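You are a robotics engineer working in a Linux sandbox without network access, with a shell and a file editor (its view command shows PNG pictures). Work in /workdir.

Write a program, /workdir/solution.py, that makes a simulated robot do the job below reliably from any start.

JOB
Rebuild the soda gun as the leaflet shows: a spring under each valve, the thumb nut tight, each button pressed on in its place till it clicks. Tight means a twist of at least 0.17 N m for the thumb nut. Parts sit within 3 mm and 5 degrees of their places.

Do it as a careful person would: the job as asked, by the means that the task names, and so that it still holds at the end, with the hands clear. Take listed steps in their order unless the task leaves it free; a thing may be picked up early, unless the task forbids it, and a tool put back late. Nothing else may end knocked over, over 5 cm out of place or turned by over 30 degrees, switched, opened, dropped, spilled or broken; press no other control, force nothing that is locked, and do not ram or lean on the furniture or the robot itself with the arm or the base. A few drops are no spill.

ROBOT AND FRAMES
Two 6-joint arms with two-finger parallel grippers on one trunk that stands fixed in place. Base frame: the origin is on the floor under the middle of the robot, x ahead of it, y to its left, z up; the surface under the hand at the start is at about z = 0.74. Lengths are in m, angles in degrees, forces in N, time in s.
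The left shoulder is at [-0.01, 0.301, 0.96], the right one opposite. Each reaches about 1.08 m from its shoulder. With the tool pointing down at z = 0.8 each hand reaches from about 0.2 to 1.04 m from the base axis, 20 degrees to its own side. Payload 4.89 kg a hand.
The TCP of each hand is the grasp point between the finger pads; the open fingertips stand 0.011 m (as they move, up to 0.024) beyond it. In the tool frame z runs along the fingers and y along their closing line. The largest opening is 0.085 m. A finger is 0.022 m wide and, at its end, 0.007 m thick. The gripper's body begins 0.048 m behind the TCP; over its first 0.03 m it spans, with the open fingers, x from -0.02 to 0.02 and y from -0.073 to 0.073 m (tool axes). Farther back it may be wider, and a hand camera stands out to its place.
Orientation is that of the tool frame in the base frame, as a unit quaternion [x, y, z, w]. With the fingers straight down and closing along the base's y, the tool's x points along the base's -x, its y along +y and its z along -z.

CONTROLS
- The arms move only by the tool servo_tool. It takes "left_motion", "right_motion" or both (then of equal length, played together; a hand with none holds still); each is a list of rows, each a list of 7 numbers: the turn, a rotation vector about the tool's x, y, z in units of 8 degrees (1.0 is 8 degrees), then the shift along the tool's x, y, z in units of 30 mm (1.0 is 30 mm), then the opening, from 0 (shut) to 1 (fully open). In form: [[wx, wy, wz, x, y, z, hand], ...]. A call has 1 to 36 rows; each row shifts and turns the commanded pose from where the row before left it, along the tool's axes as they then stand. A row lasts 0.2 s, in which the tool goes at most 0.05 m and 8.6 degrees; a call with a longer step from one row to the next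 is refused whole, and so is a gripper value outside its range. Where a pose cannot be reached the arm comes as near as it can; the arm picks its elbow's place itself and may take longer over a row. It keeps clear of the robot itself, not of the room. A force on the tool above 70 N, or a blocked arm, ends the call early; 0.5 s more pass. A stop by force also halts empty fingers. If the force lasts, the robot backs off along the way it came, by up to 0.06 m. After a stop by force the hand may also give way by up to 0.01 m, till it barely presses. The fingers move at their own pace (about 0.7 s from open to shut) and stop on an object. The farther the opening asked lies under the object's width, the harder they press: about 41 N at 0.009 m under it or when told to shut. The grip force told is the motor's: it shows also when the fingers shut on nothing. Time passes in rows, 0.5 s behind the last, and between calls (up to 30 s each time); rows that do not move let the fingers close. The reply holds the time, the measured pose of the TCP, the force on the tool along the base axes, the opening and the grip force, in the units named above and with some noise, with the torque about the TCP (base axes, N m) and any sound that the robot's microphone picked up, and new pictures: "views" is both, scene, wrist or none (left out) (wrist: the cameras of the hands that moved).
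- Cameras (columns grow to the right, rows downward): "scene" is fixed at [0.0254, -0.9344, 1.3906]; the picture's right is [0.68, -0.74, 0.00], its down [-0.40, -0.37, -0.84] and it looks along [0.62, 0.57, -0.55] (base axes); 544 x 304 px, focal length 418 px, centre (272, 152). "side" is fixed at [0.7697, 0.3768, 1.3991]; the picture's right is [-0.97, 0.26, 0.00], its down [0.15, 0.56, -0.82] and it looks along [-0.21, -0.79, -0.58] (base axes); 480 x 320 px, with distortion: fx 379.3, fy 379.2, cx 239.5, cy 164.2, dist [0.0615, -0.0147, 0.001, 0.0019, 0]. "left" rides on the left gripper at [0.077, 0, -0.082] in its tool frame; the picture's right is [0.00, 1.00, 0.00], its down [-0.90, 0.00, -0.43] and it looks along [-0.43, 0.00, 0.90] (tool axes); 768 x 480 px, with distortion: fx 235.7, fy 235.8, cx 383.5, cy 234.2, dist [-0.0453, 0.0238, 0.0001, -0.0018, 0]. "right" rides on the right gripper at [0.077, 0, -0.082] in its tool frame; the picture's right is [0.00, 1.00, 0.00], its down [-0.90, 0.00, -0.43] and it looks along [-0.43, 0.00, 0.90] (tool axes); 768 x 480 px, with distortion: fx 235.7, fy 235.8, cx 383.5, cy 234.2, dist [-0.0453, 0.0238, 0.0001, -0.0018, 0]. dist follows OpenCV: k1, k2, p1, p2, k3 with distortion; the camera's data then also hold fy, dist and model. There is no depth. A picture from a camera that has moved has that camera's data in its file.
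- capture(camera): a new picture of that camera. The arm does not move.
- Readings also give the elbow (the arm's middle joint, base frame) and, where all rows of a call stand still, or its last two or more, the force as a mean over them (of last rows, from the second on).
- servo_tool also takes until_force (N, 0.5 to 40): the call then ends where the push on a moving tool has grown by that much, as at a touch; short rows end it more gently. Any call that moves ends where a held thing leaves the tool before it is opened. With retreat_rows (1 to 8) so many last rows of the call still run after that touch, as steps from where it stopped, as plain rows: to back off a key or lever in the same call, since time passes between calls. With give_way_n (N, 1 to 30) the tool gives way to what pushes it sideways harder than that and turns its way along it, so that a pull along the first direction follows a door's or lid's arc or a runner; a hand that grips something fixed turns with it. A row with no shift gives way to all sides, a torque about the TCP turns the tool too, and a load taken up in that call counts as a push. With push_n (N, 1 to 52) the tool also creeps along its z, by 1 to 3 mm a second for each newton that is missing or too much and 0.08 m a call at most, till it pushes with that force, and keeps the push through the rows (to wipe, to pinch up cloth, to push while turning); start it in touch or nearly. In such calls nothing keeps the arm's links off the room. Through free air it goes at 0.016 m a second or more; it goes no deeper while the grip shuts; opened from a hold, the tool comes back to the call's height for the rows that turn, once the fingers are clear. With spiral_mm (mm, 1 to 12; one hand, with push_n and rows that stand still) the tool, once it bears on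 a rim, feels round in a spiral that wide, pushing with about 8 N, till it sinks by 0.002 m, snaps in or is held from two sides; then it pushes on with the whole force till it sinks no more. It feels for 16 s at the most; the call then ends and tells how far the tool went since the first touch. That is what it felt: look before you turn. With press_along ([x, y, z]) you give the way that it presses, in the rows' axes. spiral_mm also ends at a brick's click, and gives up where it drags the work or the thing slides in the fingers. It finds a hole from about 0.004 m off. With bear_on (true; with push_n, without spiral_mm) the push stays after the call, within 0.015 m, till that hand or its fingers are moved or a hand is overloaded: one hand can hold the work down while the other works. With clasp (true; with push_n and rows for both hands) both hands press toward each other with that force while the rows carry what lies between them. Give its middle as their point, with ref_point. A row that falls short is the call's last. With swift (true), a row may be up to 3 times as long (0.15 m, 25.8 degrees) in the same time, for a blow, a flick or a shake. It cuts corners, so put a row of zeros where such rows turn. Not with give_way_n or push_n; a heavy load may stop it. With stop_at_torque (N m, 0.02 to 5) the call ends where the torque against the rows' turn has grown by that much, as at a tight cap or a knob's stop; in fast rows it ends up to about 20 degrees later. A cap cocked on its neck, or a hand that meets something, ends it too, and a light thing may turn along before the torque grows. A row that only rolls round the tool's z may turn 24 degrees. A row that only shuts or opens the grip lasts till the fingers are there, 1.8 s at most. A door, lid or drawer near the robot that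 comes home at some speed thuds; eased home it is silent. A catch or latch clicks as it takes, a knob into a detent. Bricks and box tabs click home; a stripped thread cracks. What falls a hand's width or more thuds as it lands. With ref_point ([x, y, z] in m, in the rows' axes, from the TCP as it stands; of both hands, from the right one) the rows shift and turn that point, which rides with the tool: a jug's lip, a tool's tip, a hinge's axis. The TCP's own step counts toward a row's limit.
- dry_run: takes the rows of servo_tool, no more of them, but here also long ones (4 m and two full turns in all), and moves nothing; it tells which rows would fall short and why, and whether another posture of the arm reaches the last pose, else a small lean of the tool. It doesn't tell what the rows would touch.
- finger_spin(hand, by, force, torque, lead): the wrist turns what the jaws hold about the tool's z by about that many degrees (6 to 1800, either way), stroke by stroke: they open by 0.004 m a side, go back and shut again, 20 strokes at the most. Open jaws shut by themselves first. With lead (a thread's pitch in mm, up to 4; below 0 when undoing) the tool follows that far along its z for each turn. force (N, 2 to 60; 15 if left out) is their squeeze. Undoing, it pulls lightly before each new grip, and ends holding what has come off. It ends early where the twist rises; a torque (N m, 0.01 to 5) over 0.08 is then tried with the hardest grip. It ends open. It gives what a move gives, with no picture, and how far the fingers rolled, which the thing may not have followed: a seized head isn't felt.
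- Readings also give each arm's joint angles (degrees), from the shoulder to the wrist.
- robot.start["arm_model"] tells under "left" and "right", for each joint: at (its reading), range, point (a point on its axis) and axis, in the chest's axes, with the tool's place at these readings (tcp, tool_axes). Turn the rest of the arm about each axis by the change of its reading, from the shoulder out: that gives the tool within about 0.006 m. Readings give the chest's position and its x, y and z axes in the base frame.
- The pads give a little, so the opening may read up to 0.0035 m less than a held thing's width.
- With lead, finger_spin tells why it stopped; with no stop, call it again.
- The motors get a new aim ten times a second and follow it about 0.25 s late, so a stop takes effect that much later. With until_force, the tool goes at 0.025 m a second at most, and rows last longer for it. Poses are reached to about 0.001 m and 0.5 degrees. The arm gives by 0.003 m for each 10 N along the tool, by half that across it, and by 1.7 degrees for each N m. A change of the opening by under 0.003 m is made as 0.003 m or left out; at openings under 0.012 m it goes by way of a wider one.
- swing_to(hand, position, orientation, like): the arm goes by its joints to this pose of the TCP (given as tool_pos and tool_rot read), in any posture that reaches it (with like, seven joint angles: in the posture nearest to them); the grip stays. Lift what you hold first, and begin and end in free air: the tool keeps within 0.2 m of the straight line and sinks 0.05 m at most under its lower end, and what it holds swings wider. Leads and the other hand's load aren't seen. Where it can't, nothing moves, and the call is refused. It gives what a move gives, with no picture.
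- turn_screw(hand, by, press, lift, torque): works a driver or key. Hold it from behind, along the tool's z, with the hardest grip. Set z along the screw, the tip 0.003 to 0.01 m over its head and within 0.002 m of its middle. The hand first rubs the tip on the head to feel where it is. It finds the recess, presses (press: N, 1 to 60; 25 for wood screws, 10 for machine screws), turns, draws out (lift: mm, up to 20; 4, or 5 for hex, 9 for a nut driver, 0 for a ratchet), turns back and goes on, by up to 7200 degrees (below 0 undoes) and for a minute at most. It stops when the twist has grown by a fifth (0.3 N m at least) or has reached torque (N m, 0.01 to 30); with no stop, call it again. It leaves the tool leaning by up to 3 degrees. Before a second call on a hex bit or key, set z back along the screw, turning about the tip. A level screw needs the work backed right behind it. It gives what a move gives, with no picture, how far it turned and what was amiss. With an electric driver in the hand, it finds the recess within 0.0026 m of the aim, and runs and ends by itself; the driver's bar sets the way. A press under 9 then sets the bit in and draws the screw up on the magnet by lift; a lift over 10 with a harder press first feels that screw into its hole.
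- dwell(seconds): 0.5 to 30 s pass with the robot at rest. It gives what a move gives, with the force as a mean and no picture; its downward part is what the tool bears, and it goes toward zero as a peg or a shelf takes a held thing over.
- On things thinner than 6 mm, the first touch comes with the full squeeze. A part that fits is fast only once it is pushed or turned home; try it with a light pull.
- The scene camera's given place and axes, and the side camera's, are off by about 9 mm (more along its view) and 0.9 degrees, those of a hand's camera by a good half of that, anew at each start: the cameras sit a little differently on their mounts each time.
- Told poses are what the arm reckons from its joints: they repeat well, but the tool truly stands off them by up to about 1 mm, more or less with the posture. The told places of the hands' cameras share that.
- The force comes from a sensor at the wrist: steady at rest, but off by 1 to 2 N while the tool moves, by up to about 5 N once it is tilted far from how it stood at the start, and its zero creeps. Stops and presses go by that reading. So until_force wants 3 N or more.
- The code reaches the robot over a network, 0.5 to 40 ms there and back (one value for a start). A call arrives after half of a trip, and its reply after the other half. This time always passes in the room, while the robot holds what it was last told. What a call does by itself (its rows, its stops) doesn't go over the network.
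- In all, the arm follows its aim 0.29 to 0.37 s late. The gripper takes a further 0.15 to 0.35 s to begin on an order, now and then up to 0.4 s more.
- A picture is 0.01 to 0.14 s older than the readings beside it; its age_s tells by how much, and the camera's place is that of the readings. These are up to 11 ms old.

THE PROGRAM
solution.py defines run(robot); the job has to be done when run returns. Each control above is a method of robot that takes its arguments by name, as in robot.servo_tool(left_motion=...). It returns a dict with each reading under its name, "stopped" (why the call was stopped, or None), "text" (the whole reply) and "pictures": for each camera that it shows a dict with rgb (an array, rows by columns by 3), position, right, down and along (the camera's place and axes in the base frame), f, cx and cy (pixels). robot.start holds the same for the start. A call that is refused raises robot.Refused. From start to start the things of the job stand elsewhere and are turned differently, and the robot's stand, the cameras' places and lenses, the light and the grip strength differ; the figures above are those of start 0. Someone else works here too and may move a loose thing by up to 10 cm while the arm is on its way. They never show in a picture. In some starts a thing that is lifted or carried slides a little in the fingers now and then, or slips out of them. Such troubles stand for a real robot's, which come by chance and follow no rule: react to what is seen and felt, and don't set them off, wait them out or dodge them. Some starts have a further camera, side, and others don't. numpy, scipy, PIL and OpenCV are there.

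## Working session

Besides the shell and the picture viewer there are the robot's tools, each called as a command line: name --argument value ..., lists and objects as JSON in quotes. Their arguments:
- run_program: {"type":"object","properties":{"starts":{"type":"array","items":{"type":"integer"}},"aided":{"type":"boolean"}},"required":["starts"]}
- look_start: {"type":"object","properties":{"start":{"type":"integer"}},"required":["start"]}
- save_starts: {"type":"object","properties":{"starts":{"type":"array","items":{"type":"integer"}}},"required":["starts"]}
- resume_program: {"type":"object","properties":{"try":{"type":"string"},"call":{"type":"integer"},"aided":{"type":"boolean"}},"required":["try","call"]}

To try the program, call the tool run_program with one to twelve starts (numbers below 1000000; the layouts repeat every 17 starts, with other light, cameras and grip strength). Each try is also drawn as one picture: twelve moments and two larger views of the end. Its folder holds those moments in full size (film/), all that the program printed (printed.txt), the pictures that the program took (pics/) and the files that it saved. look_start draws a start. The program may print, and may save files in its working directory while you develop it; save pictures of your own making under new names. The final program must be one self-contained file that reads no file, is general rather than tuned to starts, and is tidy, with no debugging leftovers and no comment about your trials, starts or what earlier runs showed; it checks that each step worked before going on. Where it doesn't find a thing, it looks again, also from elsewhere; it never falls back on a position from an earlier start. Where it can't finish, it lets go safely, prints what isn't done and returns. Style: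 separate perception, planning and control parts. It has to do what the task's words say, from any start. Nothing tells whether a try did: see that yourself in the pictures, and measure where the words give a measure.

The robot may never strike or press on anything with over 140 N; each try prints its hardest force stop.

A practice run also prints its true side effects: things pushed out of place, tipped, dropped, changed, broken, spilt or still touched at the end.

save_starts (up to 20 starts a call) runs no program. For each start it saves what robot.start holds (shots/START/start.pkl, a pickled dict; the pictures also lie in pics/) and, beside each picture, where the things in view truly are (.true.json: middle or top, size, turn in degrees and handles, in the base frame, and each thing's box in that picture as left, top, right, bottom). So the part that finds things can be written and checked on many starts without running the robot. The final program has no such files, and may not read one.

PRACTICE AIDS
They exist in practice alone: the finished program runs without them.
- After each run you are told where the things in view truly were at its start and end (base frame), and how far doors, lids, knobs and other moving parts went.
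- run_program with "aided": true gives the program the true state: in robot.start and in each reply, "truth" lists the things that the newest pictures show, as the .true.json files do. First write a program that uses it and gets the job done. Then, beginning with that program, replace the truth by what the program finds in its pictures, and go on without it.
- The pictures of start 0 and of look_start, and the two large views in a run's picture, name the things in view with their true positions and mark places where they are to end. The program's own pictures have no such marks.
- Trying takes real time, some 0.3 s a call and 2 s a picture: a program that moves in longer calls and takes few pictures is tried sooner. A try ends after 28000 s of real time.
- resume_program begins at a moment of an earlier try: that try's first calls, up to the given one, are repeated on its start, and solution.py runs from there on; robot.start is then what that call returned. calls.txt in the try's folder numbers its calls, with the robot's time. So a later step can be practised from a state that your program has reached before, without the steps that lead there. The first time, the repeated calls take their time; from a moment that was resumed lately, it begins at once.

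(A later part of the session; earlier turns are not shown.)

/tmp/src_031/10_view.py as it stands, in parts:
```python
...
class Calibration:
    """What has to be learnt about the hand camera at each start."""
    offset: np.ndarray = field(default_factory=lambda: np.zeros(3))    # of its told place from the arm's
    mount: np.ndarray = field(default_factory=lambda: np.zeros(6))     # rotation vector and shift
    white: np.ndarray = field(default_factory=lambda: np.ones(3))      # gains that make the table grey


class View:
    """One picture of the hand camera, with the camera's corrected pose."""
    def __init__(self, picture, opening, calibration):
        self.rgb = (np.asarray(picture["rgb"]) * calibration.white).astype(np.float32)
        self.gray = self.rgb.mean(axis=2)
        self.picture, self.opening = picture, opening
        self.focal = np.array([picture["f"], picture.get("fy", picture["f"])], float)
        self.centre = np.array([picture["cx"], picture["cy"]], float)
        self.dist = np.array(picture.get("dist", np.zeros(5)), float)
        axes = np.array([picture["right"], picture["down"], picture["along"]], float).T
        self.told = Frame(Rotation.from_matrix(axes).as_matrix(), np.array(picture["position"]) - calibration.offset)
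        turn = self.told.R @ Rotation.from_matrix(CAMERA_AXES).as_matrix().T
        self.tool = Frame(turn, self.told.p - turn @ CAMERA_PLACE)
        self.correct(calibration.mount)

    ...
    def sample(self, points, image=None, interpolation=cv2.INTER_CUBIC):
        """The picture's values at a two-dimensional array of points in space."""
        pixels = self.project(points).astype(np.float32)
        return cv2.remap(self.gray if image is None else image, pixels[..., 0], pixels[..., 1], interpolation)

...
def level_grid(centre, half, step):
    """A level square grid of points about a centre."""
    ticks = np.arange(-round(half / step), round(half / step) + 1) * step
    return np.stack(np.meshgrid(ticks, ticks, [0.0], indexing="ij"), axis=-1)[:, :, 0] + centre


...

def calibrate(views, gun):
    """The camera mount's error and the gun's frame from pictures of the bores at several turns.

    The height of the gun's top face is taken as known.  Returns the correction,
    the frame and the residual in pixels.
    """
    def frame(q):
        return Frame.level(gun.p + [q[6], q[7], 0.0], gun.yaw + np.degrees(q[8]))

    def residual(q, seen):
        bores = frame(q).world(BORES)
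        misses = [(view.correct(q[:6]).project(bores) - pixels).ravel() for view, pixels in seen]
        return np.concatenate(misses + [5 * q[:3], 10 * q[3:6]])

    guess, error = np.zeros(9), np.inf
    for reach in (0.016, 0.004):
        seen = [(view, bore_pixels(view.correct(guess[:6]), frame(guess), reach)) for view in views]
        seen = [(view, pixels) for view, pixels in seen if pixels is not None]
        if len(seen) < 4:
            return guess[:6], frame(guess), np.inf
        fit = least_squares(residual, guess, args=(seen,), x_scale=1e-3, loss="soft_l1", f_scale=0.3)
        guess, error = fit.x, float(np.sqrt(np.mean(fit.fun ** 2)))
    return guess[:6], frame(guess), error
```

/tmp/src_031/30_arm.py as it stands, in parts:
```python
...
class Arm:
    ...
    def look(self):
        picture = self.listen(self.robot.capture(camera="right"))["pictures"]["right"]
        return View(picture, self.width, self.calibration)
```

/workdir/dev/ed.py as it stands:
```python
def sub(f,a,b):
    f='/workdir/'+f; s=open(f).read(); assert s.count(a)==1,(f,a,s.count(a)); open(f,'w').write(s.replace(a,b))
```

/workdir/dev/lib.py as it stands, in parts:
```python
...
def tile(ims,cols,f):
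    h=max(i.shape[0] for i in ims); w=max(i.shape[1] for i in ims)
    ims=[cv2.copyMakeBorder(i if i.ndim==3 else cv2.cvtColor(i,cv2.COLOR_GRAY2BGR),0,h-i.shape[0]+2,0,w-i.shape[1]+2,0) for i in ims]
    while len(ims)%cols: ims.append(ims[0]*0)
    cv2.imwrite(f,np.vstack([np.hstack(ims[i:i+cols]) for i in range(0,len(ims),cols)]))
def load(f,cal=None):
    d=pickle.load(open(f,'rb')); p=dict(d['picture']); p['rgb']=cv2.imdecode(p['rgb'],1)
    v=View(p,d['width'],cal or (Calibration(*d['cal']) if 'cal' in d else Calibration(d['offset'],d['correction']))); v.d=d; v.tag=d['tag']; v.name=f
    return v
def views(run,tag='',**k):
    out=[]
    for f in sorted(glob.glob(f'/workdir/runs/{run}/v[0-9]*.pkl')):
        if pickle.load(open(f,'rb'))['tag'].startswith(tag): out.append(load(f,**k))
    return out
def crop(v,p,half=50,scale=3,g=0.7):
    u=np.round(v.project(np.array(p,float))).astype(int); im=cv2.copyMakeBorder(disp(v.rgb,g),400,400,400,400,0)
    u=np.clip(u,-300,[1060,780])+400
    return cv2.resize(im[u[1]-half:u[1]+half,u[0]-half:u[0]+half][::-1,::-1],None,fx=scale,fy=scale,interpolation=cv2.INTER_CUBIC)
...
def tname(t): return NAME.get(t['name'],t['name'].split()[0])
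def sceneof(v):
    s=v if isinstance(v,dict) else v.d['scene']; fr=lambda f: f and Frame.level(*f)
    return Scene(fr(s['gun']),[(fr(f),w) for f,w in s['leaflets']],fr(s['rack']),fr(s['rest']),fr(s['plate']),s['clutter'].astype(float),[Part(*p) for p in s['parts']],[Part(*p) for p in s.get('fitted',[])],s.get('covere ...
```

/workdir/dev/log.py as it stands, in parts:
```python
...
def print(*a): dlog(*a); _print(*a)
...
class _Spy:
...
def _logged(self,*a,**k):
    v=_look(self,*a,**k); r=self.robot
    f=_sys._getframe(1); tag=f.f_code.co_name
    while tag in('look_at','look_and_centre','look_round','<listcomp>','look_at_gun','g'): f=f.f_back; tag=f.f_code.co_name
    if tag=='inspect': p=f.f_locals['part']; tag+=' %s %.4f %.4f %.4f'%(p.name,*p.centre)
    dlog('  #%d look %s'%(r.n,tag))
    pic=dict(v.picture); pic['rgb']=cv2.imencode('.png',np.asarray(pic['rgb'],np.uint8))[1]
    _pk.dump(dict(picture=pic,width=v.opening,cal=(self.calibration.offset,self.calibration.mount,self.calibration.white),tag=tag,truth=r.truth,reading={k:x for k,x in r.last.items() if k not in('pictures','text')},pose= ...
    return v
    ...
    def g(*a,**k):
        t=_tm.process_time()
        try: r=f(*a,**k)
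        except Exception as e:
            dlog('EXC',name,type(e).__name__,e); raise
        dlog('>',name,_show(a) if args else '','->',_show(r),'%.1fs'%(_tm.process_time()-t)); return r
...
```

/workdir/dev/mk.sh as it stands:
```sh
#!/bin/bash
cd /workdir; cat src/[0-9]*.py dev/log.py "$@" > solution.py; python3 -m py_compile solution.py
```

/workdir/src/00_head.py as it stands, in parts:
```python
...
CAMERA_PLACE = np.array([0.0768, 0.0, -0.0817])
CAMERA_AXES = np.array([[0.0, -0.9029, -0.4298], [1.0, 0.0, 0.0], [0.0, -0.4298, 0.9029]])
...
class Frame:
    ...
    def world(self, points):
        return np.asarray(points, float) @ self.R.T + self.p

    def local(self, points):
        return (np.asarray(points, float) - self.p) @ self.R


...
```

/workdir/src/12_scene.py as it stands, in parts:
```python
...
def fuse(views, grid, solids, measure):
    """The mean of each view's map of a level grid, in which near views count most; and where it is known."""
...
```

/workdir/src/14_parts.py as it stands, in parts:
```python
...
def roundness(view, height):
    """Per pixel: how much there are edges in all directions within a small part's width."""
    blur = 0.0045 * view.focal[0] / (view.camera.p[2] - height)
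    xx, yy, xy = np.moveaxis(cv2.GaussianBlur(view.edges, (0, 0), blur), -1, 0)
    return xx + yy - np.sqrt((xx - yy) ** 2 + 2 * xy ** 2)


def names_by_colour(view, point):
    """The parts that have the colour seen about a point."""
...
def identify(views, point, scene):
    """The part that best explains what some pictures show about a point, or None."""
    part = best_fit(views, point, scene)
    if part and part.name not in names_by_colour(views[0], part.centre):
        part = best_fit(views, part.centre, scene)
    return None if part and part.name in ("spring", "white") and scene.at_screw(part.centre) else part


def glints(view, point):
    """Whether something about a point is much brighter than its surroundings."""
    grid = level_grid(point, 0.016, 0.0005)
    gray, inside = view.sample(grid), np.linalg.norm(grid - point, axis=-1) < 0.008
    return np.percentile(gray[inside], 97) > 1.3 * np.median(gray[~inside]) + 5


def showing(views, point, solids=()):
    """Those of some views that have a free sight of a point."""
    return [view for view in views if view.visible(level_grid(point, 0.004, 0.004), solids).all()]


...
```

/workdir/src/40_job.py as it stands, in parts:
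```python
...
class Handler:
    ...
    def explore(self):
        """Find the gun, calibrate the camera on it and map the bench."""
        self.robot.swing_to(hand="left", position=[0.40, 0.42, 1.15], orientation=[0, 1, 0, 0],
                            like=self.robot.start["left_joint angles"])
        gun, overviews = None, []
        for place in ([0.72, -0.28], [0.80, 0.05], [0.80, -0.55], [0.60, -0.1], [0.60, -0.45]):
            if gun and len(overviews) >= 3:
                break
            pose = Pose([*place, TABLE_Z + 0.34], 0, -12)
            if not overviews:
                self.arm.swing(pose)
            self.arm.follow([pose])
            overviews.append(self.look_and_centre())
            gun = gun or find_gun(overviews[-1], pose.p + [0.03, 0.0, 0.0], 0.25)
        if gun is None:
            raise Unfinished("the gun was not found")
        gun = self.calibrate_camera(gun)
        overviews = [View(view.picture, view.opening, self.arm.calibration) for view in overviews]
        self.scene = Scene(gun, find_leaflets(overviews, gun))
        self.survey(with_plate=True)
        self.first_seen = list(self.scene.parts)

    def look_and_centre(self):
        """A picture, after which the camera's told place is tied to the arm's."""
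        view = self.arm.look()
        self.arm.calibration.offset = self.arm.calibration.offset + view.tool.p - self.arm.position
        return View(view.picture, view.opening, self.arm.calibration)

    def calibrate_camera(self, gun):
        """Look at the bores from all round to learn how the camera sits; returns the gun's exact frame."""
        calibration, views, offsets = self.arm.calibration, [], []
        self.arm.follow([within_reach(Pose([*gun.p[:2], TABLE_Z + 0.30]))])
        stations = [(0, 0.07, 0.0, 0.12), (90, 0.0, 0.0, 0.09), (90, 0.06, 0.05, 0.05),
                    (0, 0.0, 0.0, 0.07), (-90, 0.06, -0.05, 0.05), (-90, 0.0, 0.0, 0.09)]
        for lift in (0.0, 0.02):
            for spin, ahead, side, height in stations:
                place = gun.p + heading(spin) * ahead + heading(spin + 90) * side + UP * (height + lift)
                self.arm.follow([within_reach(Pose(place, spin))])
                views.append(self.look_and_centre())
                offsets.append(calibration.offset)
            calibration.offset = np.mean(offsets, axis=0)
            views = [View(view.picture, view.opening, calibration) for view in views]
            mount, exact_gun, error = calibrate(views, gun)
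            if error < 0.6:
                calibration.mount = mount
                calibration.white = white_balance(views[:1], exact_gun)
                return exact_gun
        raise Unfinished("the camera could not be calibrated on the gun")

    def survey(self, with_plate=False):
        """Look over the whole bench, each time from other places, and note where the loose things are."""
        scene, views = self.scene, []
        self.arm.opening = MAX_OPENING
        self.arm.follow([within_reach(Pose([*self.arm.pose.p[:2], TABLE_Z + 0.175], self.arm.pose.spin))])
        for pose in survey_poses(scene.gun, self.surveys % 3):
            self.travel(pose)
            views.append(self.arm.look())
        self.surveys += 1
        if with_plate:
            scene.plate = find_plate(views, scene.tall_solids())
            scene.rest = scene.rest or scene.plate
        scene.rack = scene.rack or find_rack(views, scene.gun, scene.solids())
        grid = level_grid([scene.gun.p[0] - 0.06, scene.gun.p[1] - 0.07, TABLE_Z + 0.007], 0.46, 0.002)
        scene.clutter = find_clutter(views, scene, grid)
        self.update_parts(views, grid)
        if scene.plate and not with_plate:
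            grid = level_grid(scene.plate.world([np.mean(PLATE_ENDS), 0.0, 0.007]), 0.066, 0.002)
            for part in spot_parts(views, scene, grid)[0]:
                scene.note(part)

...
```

```bash
cd /workdir; for r in runs/033*; do echo $r $(grep "^> calibrate" $r/log.txt | cut -c1-160); done; sed -n 378,398p runs/033_start1027/log.txt | cut -c1-200
cat > dev/w4.py <<'E'
exec(open('/workdir/dev/lib.py').read())
run='033_start1027'
for v in views(run,'inspect white'):
    r=v.d['reading']; n=int(v.name[-8:-4])
    if n<400: print(n,v.tool.p-np.array(r['right_tool_pos']),v.d['pose'],v.picture.get('age_s'),v.camera.p, r['right_joint angles'])
E
python3 dev/w4.py
```

```text
runs/033_start1020 > calibrate -> ([-0.0043 -0.005 0.0063 0.0031 -0.0005 0.0052], [ 0.6899 -0.2692 0.825 ] y-90.2, 0.1297) 2.1s
runs/033_start1021 > calibrate -> ([ 0.0105 0.0014 0.002 -0.0029 -0.002 0.0009], [ 0.6904 -0.2187 0.825 ] y-90.0, 0.1524) 2.1s
runs/033_start1023 > calibrate -> ([ 0.0003 0.0028 0.0052 -0.0012 -0.0023 0.0043], [ 0.6899 -0.2691 0.825 ] y-90.1, 0.1239) 2.5s
runs/033_start1024 > calibrate -> ([-0.0018 0.006 0.0019 -0.0028 0.0026 0.007 ], [ 0.7406 -0.1697 0.825 ] y-90.1, 0.1116) 2.0s
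runs/033_start1025 > calibrate -> ([ 0.002 -0.0007 -0.0002 0.0012 -0.0049 -0.0082], [ 0.7901 -0.2199 0.825 ] y-90.2, 0.1514) 2.1s
runs/033_start1026 > calibrate -> ([ 0.0113 0.0069 0.0049 0.0004 -0.0073 0.0026], [ 0.8401 -0.2182 0.825 ] y-90.0, 0.1450) 1.8s
runs/033_start1027 > calibrate -> ([-0.0088 -0.0001 -0.0008 -0.003 -0.002 -0.0129], [ 0.8392 -0.2191 0.825 ] y-90.1, 0.1233) 2.7s
runs/033_start1028 > calibrate -> ([ 0.0054 0.0065 -0.0048 0.0019 0.0029 -0.0063], [ 0.7898 -0.1687 0.825 ] y-89.8, 0.0644) 2.4s
runs/033_start1030 > calibrate -> ([ 0.005 0.0054 0.0082 -0.0031 0.0006 0.0006], [ 0.6899 -0.2691 0.825 ] y-90.1, 0.1013) 1.9s
runs/033_start1032 > calibrate -> ([-0.0013 -0.0004 -0.0084 -0.0036 0.0013 -0.0087], [ 0.7899 -0.1686 0.825 ] y-89.9, 0.1583) 1.9s
runs/033_start1033 > calibrate -> ([ 0. 0.0081 -0.0114 -0.0026 -0.0007 0.0119], [ 0.8904 -0.3186 0.825 ] y-89.9, 0.1425) 2.2s
runs/033_start1035 > calibrate -> ([-0.0017 0.0001 0.0045 0.0029 -0.004 -0.0033], [ 0.7398 -0.1684 0.825 ] y-90.1, 0.1500) 2.5s
  #316 servo14  t708.3 p[0.5173, -0.1254, 0.7952] F[-0.5, -2.4, -2.0] w0.0161 f37 
  #317 servo9 {'until_force': 4.0} t710.9 p[0.517, -0.1254, 0.7644] F[0.7, -1.9, -1.1] w0.0161 f36 {'stopped': "stopped in row 9 (right hand): the force on the tool changed by as much as was asked; th
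  #318 servo2  t712.0 p[0.5169, -0.1254, 0.7644] F[0.5, -2.1, -2.0] w0.0276 f0 
  #319 servo4  t713.5 p[0.5371, -0.1327, 0.7943] F[0.4, -2.6, -2.0] w0.0276 f0 
> put_away (.) -> None 0.2s
  #320 servo13  t716.9 p[0.4991, -0.1959, 0.8007] F[0.2, 0.4, -0.1] w0.0276 f0 
  #321 swing  t717.8 p[0.4989, -0.1957, 0.8007] F[0.0, 0.0, 0.0] w0.0276 f0 
  #322 look inspect white 0.4992 -0.1191 0.7470
  #323 servo36  t726.2 p[0.4737, -0.1191, 0.8372] F[0.5, -2.3, -1.5] w0.0276 f0 
  #324 servo1  t727.0 p[0.4737, -0.119, 0.8371] F[0.5, -2.0, -2.0] w0.0276 f0 
  #325 look inspect white 0.4992 -0.1191 0.7470
  #326 servo36  t735.2 p[0.4978, -0.1437, 0.8374] F[0.7, 1.3, -1.7] w0.0276 f0 
  #327 look inspect white 0.4992 -0.1191 0.7470
  #328 servo14  t738.9 p[0.5231, -0.1187, 0.8372] F[0.6, 2.1, 0.5] w0.0276 f0 
  #329 look inspect white 0.4992 -0.1191 0.7470
  #330 servo14  t742.5 p[0.4979, -0.094, 0.837] F[0.0, 0.0, -0.8] w0.0276 f0 
  #331 look inspect white 0.4992 -0.1191 0.7470
> inspect (., white[ 0.4992 -0.1191  0.747 ] 0.58) -> None 4.9s
  #332 servo7  t748.3 p[0.4979, -0.0943, 0.9146] F[0.0, -0.5, 0.5] w0.0847 f0 
  #333 servo25  t754.0 p[0.867, -0.0305, 0.914] F[-0.4, -0.2, 0.0] w0.0847 f0 
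  #334 swing  t755.0 p[0.8678, -0.0314, 0.9151] F[-0.2, -0.2, 0.1] w0.0847 f0 
243 [-0.0011 -0.0024  0.0003] (array([ 0.5802, -0.197 ,  0.8003]), -90.09995135061499, 0.0) 0.028 [ 0.5765 -0.1158  0.8936] [9.4, 27.0, 0.0, 112.1, 139.1, 89.7, 99.6]
283 [-0.0008 -0.0024  0.0004] (array([ 0.846 , -0.1321,  0.8028]), -90.09995135061499, 0.0) 0.05 [ 0.8424 -0.0508  0.8954] [10.8, 58.0, 0.0, 53.0, 110.9, 89.8, 100.6]
286 [-0.0053  0.0001  0.0012] (array([ 0.7876, -0.0554,  0.8274]), 180.0, -20.0) 0.03 [ 0.8939 -0.0525  0.8868] [15.5, 68.1, 0.0, 26.4, 75.0, 84.7, -165.5]
288 [-0.0009 -0.0039  0.0015] (array([ 0.846 , -0.0687,  0.8024]), -90.0, -20.0) 0.032 [0.8415 0.0376 0.8617] [20.3, 70.4, 0.0, 28.6, 91.9, 108.7, 111.2]
290 [0.0033 0.0002 0.0013] (array([ 0.8593, -0.0554,  0.8024]), 0.0, -20.0) 0.02 [ 0.753  -0.0588  0.8618] [17.3, 57.3, 0.0, 62.2, 138.7, 95.9, 16.2]
292 [-0.0009  0.0046  0.0006] (array([ 0.846 , -0.0421,  0.8024]), 90.0, -20.0) 0.051 [ 0.8494 -0.1484  0.8612] [11.4, 60.0, 0.0, 52.6, 116.7, 70.4, -78.1]
303 [-0.0009 -0.0025  0.0001] (array([ 0.4991, -0.1959,  0.8013]), -90.09995135061499, 0.0) 0.024 [ 0.4943 -0.1137  0.8937] [11.3, 19.7, 0.0, 124.4, 144.3, 90.0, 101.2]
305 [-0.0019 -0.0042  0.0016] (array([ 0.4994, -0.1334,  0.8009]), -107.0, -20.0) 0.046 [ 0.5263 -0.0306  0.8606] [25.2, 28.7, 0.0, 107.1, 122.1, 104.8, 133.8]
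307 [ 0.0029 -0.0011  0.0011] (array([ 0.5161, -0.1246,  0.8009]), -17.0, -20.0) 0.027 [ 0.4125 -0.0963  0.8604] [24.6, 25.8, 0.0, 124.5, 165.7, 103.2, 39.6]
309 [0.0003 0.0045 0.0008] (array([ 0.5072, -0.1079,  0.8009]), 73.0, -20.0) 0.031 [ 0.4776 -0.2098  0.8603] [12.8, 23.5, 0.0, 126.5, 160.2, 72.9, -58.5]
311 [-0.005   0.0016  0.0015] (array([ 0.4906, -0.1168,  0.8009]), 163.0, -20.0) 0.045 [ 0.5929 -0.1439  0.8604] [15.4, 27.4, 0.0, 108.0, 118.2, 79.6, -149.3]
322 [-0.0009 -0.0025  0.0002] (array([ 0.4991, -0.1959,  0.8003]), -90.09995135061499, 0.0) 0.022 [ 0.4955 -0.1141  0.8935] [11.2, 19.8, 0.0, 124.2, 144.0, 89.8, 101.4]
325 [-0.0063  0.0005  0.0029] (array([ 0.4733, -0.1186,  0.8372]), 180.0, -40.0) 0.034 [ 0.5914 -0.1158  0.856 ] [15.8, 33.6, 0.0, 92.2, 86.6, 79.8, -167.7]
327 [-0.001  -0.0052  0.0032] (array([ 0.4978, -0.1432,  0.8372]), -90.0, -40.0) 0.036 [ 0.4929 -0.0249  0.8566] [32.2, 30.7, 0.0, 101.3, 108.1, 123.4, 129.1]
329 [0.0047 0.0003 0.0027] (array([ 0.5224, -0.1186,  0.8372]), 0.0, -40.0) 0.024 [ 0.404  -0.1218  0.8569] [26.2, 28.5, 0.0, 132.7, 198.1, 106.4, 20.4]
331 [-0.0009  0.0062  0.0027] (array([ 0.4978, -0.094 ,  0.8372]), 90.0, -40.0) 0.025 [ 0.5006 -0.2117  0.8567] [4.7, 21.5, 0.0, 128.6, 153.8, 50.1, -84.2]
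365 [0.0015 0.     0.0002] (array([ 0.5755, -0.1191,  0.8003]), -0.09995135061498672, 0.0) 0.052 [ 0.493  -0.1218  0.8939] [17.2, 30.0, 0.0, 106.6, 136.5, 89.8, 17.3]
367 [-0.0064  0.0002  0.0031] (array([ 0.473 , -0.1191,  0.8372]), 180.0, -40.0) 0.053 [ 0.5907 -0.1163  0.8574] [15.9, 33.3, 0.0, 92.5, 87.0, 80.0, -167.6]
369 [-0.0011 -0.0056  0.0034] (array([ 0.4976, -0.1437,  0.8372]), -90.0, -40.0) 0.049 [ 0.4936 -0.0253  0.857 ] [32.0, 30.8, 0.0, 101.0, 107.6, 123.0, 129.1]
371 [0.0046 0.0003 0.003 ] (array([ 0.5222, -0.1191,  0.8372]), 0.0, -40.0) 0.04 [ 0.4026 -0.1223  0.8572] [26.2, 28.4, 0.0, 132.9, 198.4, 106.4, 20.4]
373 [-0.0009  0.0059  0.0028] (array([ 0.4976, -0.0946,  0.8372]), 90.0, -40.0) 0.021 [ 0.4993 -0.2127  0.857 ] [4.6, 21.3, 0.0, 128.8, 153.9, 50.0, -84.3]
375 [-0.0012 -0.0026  0.0001] (array([ 0.5756, -0.2059,  0.8013]), -90.09995135061499, 0.0) 0.035 [ 0.5718 -0.1235  0.8941] [8.7, 26.2, 0.0, 113.3, 139.6, 90.0, 98.8]
```

```bash
cd /workdir; cat > dev/w5.py <<'E'
exec(open('/workdir/dev/lib.py').read())
for run in sys.argv[1:]:
    A=[];B=[];E=[]
    for f in sorted(glob.glob(f'/workdir/runs/{run}/v[0-9]*.pkl')):
        d=pickle.load(open(f,'rb')); r=d['reading']; p=d['picture']
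        R=Rotation.from_quat(r['right_tool_rot']).as_matrix()
        A.append(np.c_[R,np.eye(3)]); B.append(np.array(p['position'])-r['right_tool_pos'])
        ax=np.array([p['right'],p['down'],p['along']]).T
        E.append(Rotation.from_matrix(Rotation.from_matrix(CAMERA_AXES).as_matrix().T@R.T@ax).as_rotvec(degrees=True))
    A=np.vstack(A);B=np.concatenate(B); q=np.linalg.lstsq(A,B,rcond=None)[0]
    print(run,'c',(q[:3]-CAMERA_PLACE)*1e3,'b',q[3:]*1e3,'rms %.2f'%(1e3*np.std(A@q-B)),'rot',np.mean(E,0).round(2),np.std(E,0).round(2),'off',d['cal'][0]*1e3,'mount',d['cal'][1][3:]*1e3,flush=True)
E
python3 dev/w5.py $(ls runs | grep "^033\|^031") 2>&1 | cut -c1-250
```

```text
031_start5100 c [0.0967 0.0278 0.1434] b [ 1.5523  1.7023 -0.4784] rms 0.17 rot [-0.06 -0.02  0.04] [0.09 0.06 0.06] off [ 1.4889  1.5285 -0.6231] mount [-6.3138 -0.3119  3.1104]
031_start5102 c [ 1.0309 -0.0007  0.6641] b [-1.9352  0.4137 -0.3665] rms 0.18 rot [-0.05 -0.05  0.04] [0.08 0.06 0.05] off [-2.4584  0.2619 -1.0462] mount [2.0505 7.227  3.3679]
031_start5104 c [ 0.0947 -0.0136  0.2417] b [ 0.2081  1.5154 -0.2622] rms 0.16 rot [-0.04  0.01 -0.01] [0.04 0.05 0.04] off [ 0.1293  1.4907 -0.3846] mount [-1.7247  1.2722  1.7261]
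031_start5106 c [0.1093 0.0384 0.229 ] b [-1.9754 -0.1062 -0.3567] rms 0.17 rot [-0.05 -0.07  0.03] [0.07 0.05 0.05] off [-2.0311 -0.2519 -0.6688] mount [ 2.1696 -1.0889 -8.6734]
031_start5107 c [ 0.3042 -0.023   0.0605] b [-1.4184 -0.6039 -0.5314] rms 0.17 rot [-0.06  0.07 -0.1 ] [0.05 0.06 0.05] off [-1.4589 -0.6542 -0.5303] mount [1.7498 6.1959 1.7888]
031_start5109 c [ 0.0976 -0.014   0.1881] b [ 1.4168  1.591  -0.451 ] rms 0.17 rot [-0.03 -0.01  0.03] [0.05 0.04 0.04] off [ 1.328   1.5832 -0.6691] mount [ 3.6548  1.4526 -6.9492]
031_start5110 c [0.0811 0.0518 0.2743] b [-0.6101 -2.2092 -0.3665] rms 0.16 rot [-0.04 -0.    0.01] [0.04 0.05 0.04] off [-0.5829 -2.2621 -0.6112] mount [-6.0843 -0.9702  3.7224]
031_start5111 c [ 0.0909 -0.0273  0.2342] b [-1.6247 -0.9264 -0.2898] rms 0.17 rot [-0.08  0.08 -0.01] [0.06 0.07 0.07] off [-1.4961 -0.8995 -0.4726] mount [-0.5038 -1.1802 -2.7769]
031_start5112 c [ 0.1781 -0.0765  0.257 ] b [-0.1083 -1.9955 -0.3242] rms 0.17 rot [-0.    0.06  0.01] [0.08 0.05 0.05] off [-0.1774 -1.8156 -0.5781] mount [-1.2994  5.5102  4.6125]
031_start5114 c [ 0.0654  0.0148 -0.0022] b [-1.4659  0.781  -0.4939] rms 0.17 rot [0.03 0.06 0.01] [0.1  0.06 0.05] off [-1.3116  1.0021 -0.4929] mount [ 0.4042  2.1971 -6.0926]
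031_start5115 c [0.0433 0.0164 0.1077] b [ 0.9502  1.5568 -0.4325] rms 0.16 rot [-0.09 -0.02  0.03] [0.05 0.06 0.05] off [ 1.0967  1.4093 -0.3845] mount [ 1.2978 -2.0392 -6.9233]
031_start5116 c [0.0674 0.0274 0.0617] b [-1.965   0.9443 -0.5074] rms 0.15 rot [-0.01 -0.01  0.01] [0.04 0.05 0.05] off [-1.9509  1.0201 -0.596 ] mount [ 0.9737 -3.9988 -1.3059]
033_start1020 c [ 0.1105 -0.0003  0.2804] b [ 1.2886  1.7014 -0.3257] rms 0.17 rot [-0.04 -0.    0.02] [0.04 0.05 0.05] off [ 1.2692  1.7074 -0.5756] mount [ 3.1427 -0.4989  5.1843]
033_start1021 c [ 0.1134 -0.0042  0.2927] b [ 0.672   1.3425 -0.1909] rms 0.18 rot [-0.02  0.03 -0.02] [0.06 0.06 0.05] off [ 0.6142  1.5026 -0.5071] mount [-2.8916 -1.9738  0.938 ]
033_start1023 c [0.0559 0.0268 0.1641] b [ 0.5596  1.7894 -0.3947] rms 0.16 rot [-0.01  0.02 -0.05] [0.04 0.05 0.06] off [ 0.4847  1.6808 -0.5578] mount [-1.2495 -2.3162  4.3316]
033_start1024 c [0.0766 0.0036 0.1645] b [ 0.2896  1.6002 -0.331 ] rms 0.17 rot [-0.03  0.03 -0.05] [0.06 0.06 0.05] off [ 0.1652  1.5735 -0.3837] mount [-2.8418  2.561   7.0497]
033_start1025 c [0.053  0.0073 0.1775] b [-0.0427  2.4063 -0.4738] rms 0.16 rot [-0.01 -0.05  0.05] [0.05 0.05 0.05] off [-0.1722  2.3076 -0.6895] mount [ 1.216  -4.9354 -8.2241]
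033_start1026 c [0.1054 0.0198 0.2902] b [ 1.3837  1.5977 -0.3218] rms 0.17 rot [-0.03 -0.03  0.04] [0.06 0.04 0.05] off [ 1.396   1.5274 -0.5679] mount [ 0.415  -7.2668  2.5761]
033_start1027 c [-2.542  -0.0445  5.6465] b [-1.5296 -0.9647 -0.3442] rms 0.16 rot [-0.04 -0.02 -0.  ] [0.1  0.07 0.06] off [-0.7013 -1.2483 -5.9728] mount [ -3.014   -1.9568 -12.9226]
033_start1028 c [0.0816 0.0007 0.1266] b [-0.1858  2.0813 -0.459 ] rms 0.17 rot [-0.01  0.    0.01] [0.05 0.05 0.04] off [-0.252   2.1546 -0.6812] mount [ 1.9107  2.9251 -6.31  ]
033_start1030 c [ 0.1148 -0.0038  0.2418] b [-1.4786  0.8242 -0.2893] rms 0.17 rot [-0.06 -0.07  0.09] [0.07 0.09 0.06] off [-1.2766  0.8122 -0.3679] mount [-3.0644  0.6116  0.5508]
033_start1032 c [0.1105 0.0183 0.2706] b [-1.5287  1.2946 -0.3136] rms 0.16 rot [-0.02 -0.02  0.  ] [0.04 0.07 0.05] off [-1.6926  1.3583 -0.4697] mount [-3.5774  1.2983 -8.7155]
033_start1033 c [0.1331 0.0008 0.2647] b [-1.7437  0.5927 -0.2776] rms 0.18 rot [-0.04  0.02 -0.  ] [0.05 0.05 0.06] off [-1.8526  0.491  -0.516 ] mount [-2.5917 -0.7448 11.8879]
033_start1035 c [ 0.1022 -0.0347  0.2468] b [ 1.7471  0.9328 -0.2946] rms 0.15 rot [-0.02 -0.05  0.06] [0.04 0.05 0.04] off [ 1.7011  0.9566 -0.4986] mount [ 2.8785 -3.9629 -3.2971]
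```

```bash
cd /workdir; cat > dev/w6.py <<'E'
exec(open('/workdir/dev/lib.py').read())
seen=set()
for run in sorted(os.listdir('runs'))[::-1]:
    s=run.split('start')[-1]
    if s in seen: continue
    A=[];B=[];E=[]
    for f in sorted(glob.glob(f'/workdir/runs/{run}/v[0-9]*.pkl'))[:60]:
        d=pickle.load(open(f,'rb')); r=d.get('reading'); p=d['picture']
        if not r: break
        R=Rotation.from_quat(r['right_tool_rot']).as_matrix()
        A.append(np.c_[R,np.eye(3)[:,:2]]); B.append(np.array(p['position'])-r['right_tool_pos'])
        ax=np.array([p['right'],p['down'],p['along']]).T
        E.append(Rotation.from_matrix(Rotation.from_matrix(CAMERA_AXES).as_matrix().T@R.T@ax).as_rotvec(degrees=True))
    if len(A)<9: continue
    seen.add(s)
    A=np.vstack(A);B=np.concatenate(B); q=np.linalg.lstsq(A,B,rcond=None)[0]
    print(run,'c',((q[:3]-CAMERA_PLACE)*1e3).round(1),'b',(q[3:]*1e3).round(1),'rot',np.mean(E,0).round(1),'f',p['f'],flush=True)
E
python3 dev/w6.py 2>&1 | cut -c1-250
```

```text
033_start1035 c [ 0.2 -0.   0.5] b [1.8 0.9] rot [-0.  -0.1  0.1] f 235.7
033_start1033 c [0.2 0.1 0.6] b [-1.8  0.6] rot [-0.1  0.   0. ] f 235.7
033_start1032 c [0.2 0.  0.6] b [-1.5  1.3] rot [-0. -0. -0.] f 235.7
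033_start1030 c [ 0.1 -0.   0.5] b [-1.5  0.8] rot [-0.1 -0.1  0.1] f 235.7
033_start1028 c [0.2 0.  0.6] b [-0.2  2. ] rot [-0.  0.  0.] f 235.7
033_start1027 c [-2.5 -0.1  6. ] b [-1.5 -1. ] rot [-0. -0. -0.] f 235.7
033_start1026 c [0.2 0.  0.6] b [1.4 1.6] rot [-0.  -0.1  0. ] f 235.7
033_start1025 c [0.1 0.  0.6] b [-0.   2.4] rot [ 0. -0.  0.] f 235.7
033_start1024 c [0.2 0.  0.5] b [0.3 1.6] rot [-0.  0. -0.] f 235.7
033_start1023 c [ 0.1 -0.   0.6] b [0.5 1.8] rot [-0.  0. -0.] f 235.7
033_start1021 c [ 0.1 -0.   0.5] b [0.7 1.3] rot [-0.  0. -0.] f 235.7
033_start1020 c [0.2 0.1 0.6] b [1.3 1.7] rot [-0. -0.  0.] f 235.7
032_start5102 c [1.2 0.  1. ] b [-2.   0.3] rot [-0.1 -0.   0. ] f 235.7
031_start5116 c [0.1 0.  0.6] b [-2.   0.9] rot [-0. -0.  0.] f 235.7
031_start5115 c [0.1 0.  0.5] b [1.  1.5] rot [-0.1 -0.   0. ] f 235.7
031_start5114 c [0.1 0.  0.5] b [-1.5  0.8] rot [0.  0.1 0. ] f 235.7
031_start5112 c [ 0.2 -0.1  0.6] b [-0.1 -2. ] rot [-0.   0.1  0. ] f 235.7
031_start5111 c [ 0.1 -0.   0.5] b [-1.6 -0.9] rot [-0.1  0.1 -0. ] f 235.7
031_start5110 c [0.1 0.1 0.6] b [-0.6 -2.2] rot [-0. -0.  0.] f 235.7
031_start5109 c [ 0.1 -0.   0.6] b [1.4 1.6] rot [-0. -0.  0.] f 235.7
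031_start5107 c [0.3 0.  0.6] b [-1.4 -0.6] rot [-0.1  0.1 -0.1] f 235.7
031_start5106 c [0.2 0.  0.6] b [-2.  -0.1] rot [-0.  -0.1  0. ] f 235.7
031_start5104 c [ 0.2 -0.   0.5] b [0.2 1.5] rot [-0.  0. -0.] f 235.7
031_start5100 c [0.2 0.  0.6] b [1.6 1.7] rot [-0.1 -0.   0. ] f 235.7
029_start5105 c [0.3 0.  0.5] b [-2.   1.1] rot [-0.  -0.1  0. ] f 235.7
028_start5113 c [0.1 0.  0.6] b [ 1.7 -1.3] rot [-0.  -0.   0.1] f 235.7
028_start5108 c [0.2 0.  0.6] b [-2.   1.3] rot [-0.1  0.  -0. ] f 235.7
028_start5103 c [ 0.1 -0.   0.5] b [ 0.2 -1.5] rot [-0.1 -0.   0.1] f 235.7
028_start5101 c [ 0.2 -0.1  0.6] b [ 0.3 -2.2] rot [-0.  0. -0.] f 235.7
026_start3416 c [0.1 0.  0.4] b [1.5 0. ] rot [-0.  0. -0.] f 235.7
026_start3409 c [ 0.2 -0.   0.6] b [-1.6 -1.1] rot [-0. -0. -0.] f 235.7
026_start3406 c [ 0.2 -0.   0.6] b [1.8 0.7] rot [-0. -0. -0.] f 235.7
026_start3400 c [ 0.8 -0.   0.9] b [1.5 1.7] rot [-0.  0. -0.] f 235.7
025_start3415 c [ 0.5 -0.   0.7] b [-1.7 -0. ] rot [-0.1 -0.   0. ] f 235.7
025_start3414 c [0.1 0.  0.5] b [-0.4 -1.6] rot [-0.1 -0.  -0.1] f 235.7
025_start3411 c [ 0.1 -0.   0.6] b [-2.1  0. ] rot [-0.1  0.1 -0. ] f 235.7
024_start3413 c [0.1 0.  0.5] b [ 1.8 -0.1] rot [ 0. -0.  0.] f 235.7
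024_start3412 c [0.2 0.  0.5] b [ 1.  -1.5] rot [-0.  0. -0.] f 235.7
024_start3410 c [ 0.2 -0.   0.6] b [ 0.4 -1.6] rot [-0. -0. -0.] f 235.7
023_start3405 c [ 0.1 -0.   0.6] b [2.1 0.4] rot [-0. -0. -0.] f 235.7
023_start3404 c [ 0.2 -0.   0.5] b [1.3 1.1] rot [-0.  0.  0.] f 235.7
023_start3402 c [ 0.2 -0.   0.7] b [ 1.7 -1.6] rot [-0.  0.  0.] f 235.7
022_start3408 c [0.1 0.  0.5] b [-0.8 -1.4] rot [ 0.   0.1 -0. ] f 235.7
022_start3407 c [0.1 0.1 0.5] b [ 0.5 -1.7] rot [ 0.  0. -0.] f 235.7
021_start2 c [0.2 0.  0.5] b [-0.9  1.9] rot [0. 0. 0.] f 235.7
020_start23 c [0.1 0.  0.5] b [1.5 0.8] rot [-0.1  0.   0. ] f 235.7
019_start6 c [-0.6  0.   2. ] b [1.2 1.3] rot [-0.  -0.1  0. ] f 235.7
018_start4 c [0.1 0.  0.6] b [1.9 0.2] rot [-0.1 -0.  -0. ] f 235.7
017_start8 c [ 0.1 -0.   0.5] b [1.7 0.8] rot [-0.1  0.1 -0.1] f 235.7
016_start5 c [0.6 0.  0.8] b [0.1 1.7] rot [-0.  0.  0.] f 235.7
016_start1 c [ 0.1 -0.1  0.7] b [ 0.8 -2.1] rot [-0.  -0.1 -0.1] f 235.7
016_start0 c [0.1 0.  0.6] b [1.9 0.5] rot [-0.  -0.  -0.1] f 235.7
015_start3 c [0.1 0.  0.5] b [1.5 0.3] rot [-0. -0.  0.] f 235.7
014_start1036 c [ 0.  -0.1  0.6] b [ 2.  -0.7] rot [ 0. -0. -0.] f 235.7
014_start1034 c [ 0.  -0.2  0.5] b [-1.2 -1.4] rot [-0.   0.  -0.1] f 235.7
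014_start1031 c [ 1.1 -0.1  1.1] b [-1.2 -1.3] rot [-0.  -0.   0.1] f 235.7
014_start1029 c [ 0.1 -0.1  0.7] b [-2.2  0.1] rot [-0.1  0.   0. ] f 235.7
013_start1022 c [0.1 0.1 0.6] b [-1.8 -1. ] rot [-0.  0. -0.] f 235.7
```

```bash
cd /workdir; cat > /tmp/e.py <<'E'
exec(open('/workdir/dev/ed.py').read())
sub('src/10_view.py','''    white: np.ndarray = field(default_factory=lambda: np.ones(3))      # gains that make the table grey
''','''    white: np.ndarray = field(default_factory=lambda: np.ones(3))      # gains that make the table grey
    place: np.ndarray = field(default_factory=CAMERA_PLACE.copy)       # where it is told to ride on the tool
''')
sub('src/10_view.py','self.told.p - turn @ CAMERA_PLACE)','self.told.p - turn @ calibration.place)')
sub('src/10_view.py','''def calibrate(views, gun):''','''def tie_camera(views, positions):
    """The camera's told place on the tool and its level offset, from pictures at several turns and the TCP's places."""
    design = np.vstack([np.c_[view.tool.R, np.eye(3)[:, :2]] for view in views])
    gaps = np.array([view.picture["position"] for view in views]) - positions
    fit = np.linalg.lstsq(design, gaps.ravel(), rcond=None)[0]
    return fit[:3], np.r_[fit[3:], 0.0]


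def calibrate(views, gun):''')
sub('src/40_job.py','overviews.append(self.look_and_centre())','overviews.append(self.arm.look())')
sub('src/40_job.py','''    def look_and_centre(self):
        """A picture, after which the camera's told place is tied to the arm's."""
        view = self.arm.look()
        self.arm.calibration.offset = self.arm.calibration.offset + view.tool.p - self.arm.position
        return View(view.picture, view.opening, self.arm.calibration)

''','')
sub('src/40_job.py','calibration, views, offsets = self.arm.calibration, [], []','calibration, views, positions = self.arm.calibration, [], []')
sub('src/40_job.py','''                views.append(self.look_and_centre())
                offsets.append(calibration.offset)
            calibration.offset = np.mean(offsets, axis=0)
''','''                views.append(self.arm.look())
                positions.append(self.arm.position)
            calibration.place, calibration.offset = tie_camera(views, positions)
''')
sub('dev/log.py','self.calibration.white),tag','self.calibration.white,self.calibration.place),tag')
E
python3 /tmp/e.py
cat > dev/w7.py <<'E'
exec(open('/workdir/dev/lib.py').read())
def recal(run):
    vs=views(run,'calibrate_camera',cal=Calibration())
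    old=views(run,'survey')[0]; gun=sceneof(old).gun
    cal=Calibration(); cal.place,cal.offset=tie_camera(vs,[v.d['reading']['right_tool_pos'] for v in vs])
    vs=[View(v.picture,v.opening,cal) for v in vs]
    cal.mount,g,err=calibrate(vs,gun); cal.white=old.d['cal'][2]
    print(run,cal.place-CAMERA_PLACE,cal.offset,cal.mount,g.p-gun.p,g.yaw-gun.yaw,err)
    return cal
if __name__=='__main__':
  for run in sys.argv[1:]:
    cal=recal(run)
    vs=views(run,'inspect',cal=cal); out=[]
    for v in vs:
        if out and out[-1][0].tag==v.tag and len(out[-1])<5: out[-1].append(v)
        else: out.append([v])
    for w in [g for g in out if len(g)==5][:8]:
        name=w[0].tag.split()[1]; P=np.array(list(map(float,w[0].tag.split()[2:]))); sc=sceneof(w[0])
        a=identify(w,P,sc); b=identify([load(v.name) for v in w],P,sc)
        tr=[t['centre'] for v in w for t in v.d['truth'] or [] if tname(t)==name and np.linalg.norm(np.array(t['centre'])-P)<0.012]
        print('  ',name,tr[:1],a and (a.name,a.centre,a.axis.round(2),round(a.score,2)),b and (b.centre,round(b.score,2)),flush=True)
E
python3 dev/w7.py 033_start1027 033_start1033 2>&1 | cut -c1-250
```

```text
033_start1027 [-0.0026  0.      0.006 ] [-0.0016 -0.0012  0.    ] [-0.0088  0.0001 -0.0006 -0.003   0.0006 -0.0183] [0.0009 0.     0.    ] -0.005329141577519181 0.12190144398573552
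   spool [[0.886, -0.066, 0.773]] ('spool', array([ 0.8865, -0.0657,  0.7723]), array([0., 0., 1.]), 0.6) (array([ 0.8858, -0.0658,  0.7723]), 0.6)
   orange [] ('orange', array([ 0.9202, -0.3356,  0.748 ]), array([-0.87, -0.48, -0.  ]), 0.72) (array([ 0.9201, -0.3359,  0.748 ]), 0.68)
   spring [[0.834, -0.363, 0.831]] ('spring', array([ 0.8342, -0.3625,  0.83  ]), array([0., 0., 1.]), 0.62) (array([ 0.8334, -0.3625,  0.83  ]), 0.57)
   white [[0.847, -0.056, 0.751]] ('white', array([ 0.8469, -0.0555,  0.7495]), array([-0., -0., -1.]), 0.76) (array([ 0.8461, -0.0557,  0.7495]), 0.62)
   white [[0.504, -0.121, 0.748]] ('white', array([ 0.504 , -0.1208,  0.748 ]), array([-0.96,  0.29,  0.  ]), 0.59) (array([ 0.5032, -0.1208,  0.748 ]), 0.58)
   white [[0.499, -0.119, 0.747]] ('white', array([ 0.4989, -0.1185,  0.747 ]), array([0., 0., 1.]), 0.58) (array([ 0.4981, -0.1188,  0.748 ]), 0.44)
   white [[0.499, -0.119, 0.747]] ('white', array([ 0.4988, -0.1187,  0.747 ]), array([0., 0., 1.]), 0.59) (array([ 0.4981, -0.1192,  0.748 ]), 0.43)
   white [] ('white', array([ 0.878 , -0.2077,  0.753 ]), array([0.99, 0.1 , 0.  ]), 0.44) (array([ 0.8749, -0.196 ,  0.753 ]), 0.46)
033_start1033 [0.     0.0001 0.0005] [-0.0018  0.0004  0.    ] [ 0.      0.0081 -0.0113 -0.0026 -0.0005  0.0114] [-0.  0.  0.] 0.0020585876980163675 0.14446240183097503
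   spool [[0.89, -0.475, 0.837]] ('spool', array([ 0.8903, -0.4744,  0.836 ]), array([0., 0., 1.]), 0.69) (array([ 0.8903, -0.4745,  0.836 ]), 0.69)
   spool [[0.728, -0.292, 0.766]] ('spool', array([ 0.7284, -0.2918,  0.766 ]), array([0., 0., 1.]), 0.69) (array([ 0.7284, -0.2918,  0.766 ]), 0.7)
   orange [] ('orange', array([ 0.9851, -0.4118,  0.747 ]), array([0., 0., 1.]), 0.8) (array([ 0.9852, -0.4118,  0.747 ]), 0.81)
   orange [] ('orange', array([ 0.5509, -0.3392,  0.747 ]), array([0., 0., 1.]), 0.73) (array([ 0.551 , -0.3393,  0.747 ]), 0.75)
   white [[0.59, -0.539, 0.747]] ('white', array([ 0.5903, -0.5386,  0.747 ]), array([0., 0., 1.]), 0.55) (array([ 0.5904, -0.5387,  0.747 ]), 0.58)
   white [[0.893, -0.435, 0.83]] ('white', array([ 0.8935, -0.4345,  0.829 ]), array([0., 0., 1.]), 0.71) (array([ 0.8935, -0.4347,  0.829 ]), 0.72)
   yellow [[0.531, -0.218, 0.747]] ('yellow', array([ 0.531 , -0.2179,  0.747 ]), array([0., 0., 1.]), 0.72) (array([ 0.531 , -0.2179,  0.747 ]), 0.75)
   yellow [] ('white', array([0.6804, 0.0729, 0.748 ]), array([1., 0., 0.]), 0.43) (array([0.6803, 0.0728, 0.748 ]), 0.42)
```

```bash
cd /workdir; grep -n "tie_camera\|look_and_centre\|calibration.place" src/*.py dev/log.py | cut -c1-170; grep -n "^>\|DROP\|look " runs/033_start1028/log.txt | grep -A22 "DROP white" | cut -c1-200 | head -40
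```

```text
src/10_view.py:26:        self.tool = Frame(turn, self.told.p - turn @ calibration.place)
src/10_view.py:196:def tie_camera(views, positions):
src/40_job.py:76:            calibration.place, calibration.offset = tie_camera(views, positions)
dev/log.py:30:    while tag in('look_at','look_and_centre','look_round','<listcomp>','look_at_gun','g'): f=f.f_back; tag=f.f_code.co_name
dev/log.py:34:    _pk.dump(dict(picture=pic,width=v.opening,cal=(self.calibration.offset,self.calibration.mount,self.calibration.white,self.calibration.place),tag=tag,tru
347:DROP white head #287 [-0.0172  0.0051  0.0218] [('white push button', array([-0.018,  0.   ,  0.013]), [0.79, -0.151, 0.838])]
350:  #290 look look_for
352:  #292 look look_for
354:  #294 look look_for
356:  #296 look look_for
358:  #298 look look_for
359:> spot_on_gun  -> white[ 0.7821 -0.3333  0.829 ] 0.48 2.9s
360:> search_gun (., white) -> None 3.7s
362:  #300 look inspect white 0.7821 -0.3333 0.8290
364:  #302 look inspect white 0.7821 -0.3333 0.8290
366:  #304 look inspect white 0.7821 -0.3333 0.8290
368:  #306 look inspect white 0.7821 -0.3333 0.8290
370:  #308 look inspect white 0.7821 -0.3333 0.8290
371:> inspect (., white[ 0.7821 -0.3333  0.829 ] 0.48) -> None 2.1s
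375:  #312 look survey
377:  #314 look survey
379:  #316 look survey
381:  #318 look survey
383:  #320 look survey
385:  #322 look survey
387:  #324 look survey
389:  #326 look survey
391:  #328 look survey
```

```bash
cd /workdir; cat > dev/w8.py <<'E'
exec(open('/workdir/dev/lib.py').read())
run='033_start1028'
vs=[v for v in views(run,'look_for') if 289<int(v.name[-8:-4])<299]; sc=sceneof(vs[-1]); P=np.array([0.79,-0.151,0.838])
print(sc.covered,[t for t in vs[0].d['truth'] if 'white' in t['name']])
grid=level_grid(sc.gun.world([0.075,0,0.008]),0.126,0.002)
resp,seen=fuse(vs,grid,[],lambda view: view.sample(grid, roundness(view, grid[0,0,2])))
peaks=(resp==ndi.maximum_filter(resp,9))&(resp>0.1)
for pt,r in zip(grid[peaks],resp[peaks]):
    if np.linalg.norm(pt-P)<0.025:
        near=sorted(showing(vs,pt),key=lambda v:np.linalg.norm(v.camera.p-pt))[:3]
        print(sc.gun.local(pt),r,[names_by_colour(v,pt) for v in near],[glints(v,pt) for v in near],identify(near,pt,sc))
print('direct',identify(vs,P,sc))
tile([crop(v,P,60,2) for v in vs],5,'/tmp/a.png')
E
python3 dev/w8.py
```

```text
True [{'name': 'white push button', 'centre': [0.79, -0.151, 0.838], 'size': [0.016, 0.016, 0.014], 'yaw': -75.0, 'tilt': 0, 'foot_top_z': [0.831, 0.845]}]
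[-0.003   0.0142  0.008 ] 0.3307407992467552 [['spring', 'white'], ['spring', 'white'], ['spring', 'white']] [np.False_, np.False_, np.False_] Part(name='white', centre=array([ 0.7901, -0.1509,  0.8375]), axis=array([0., 0., 1.]), score=0.5534149305291453)
direct Part(name='white', centre=array([ 0.79  , -0.1511,  0.8375]), axis=array([0., 0., 1.]), score=0.5210869134960044)
```

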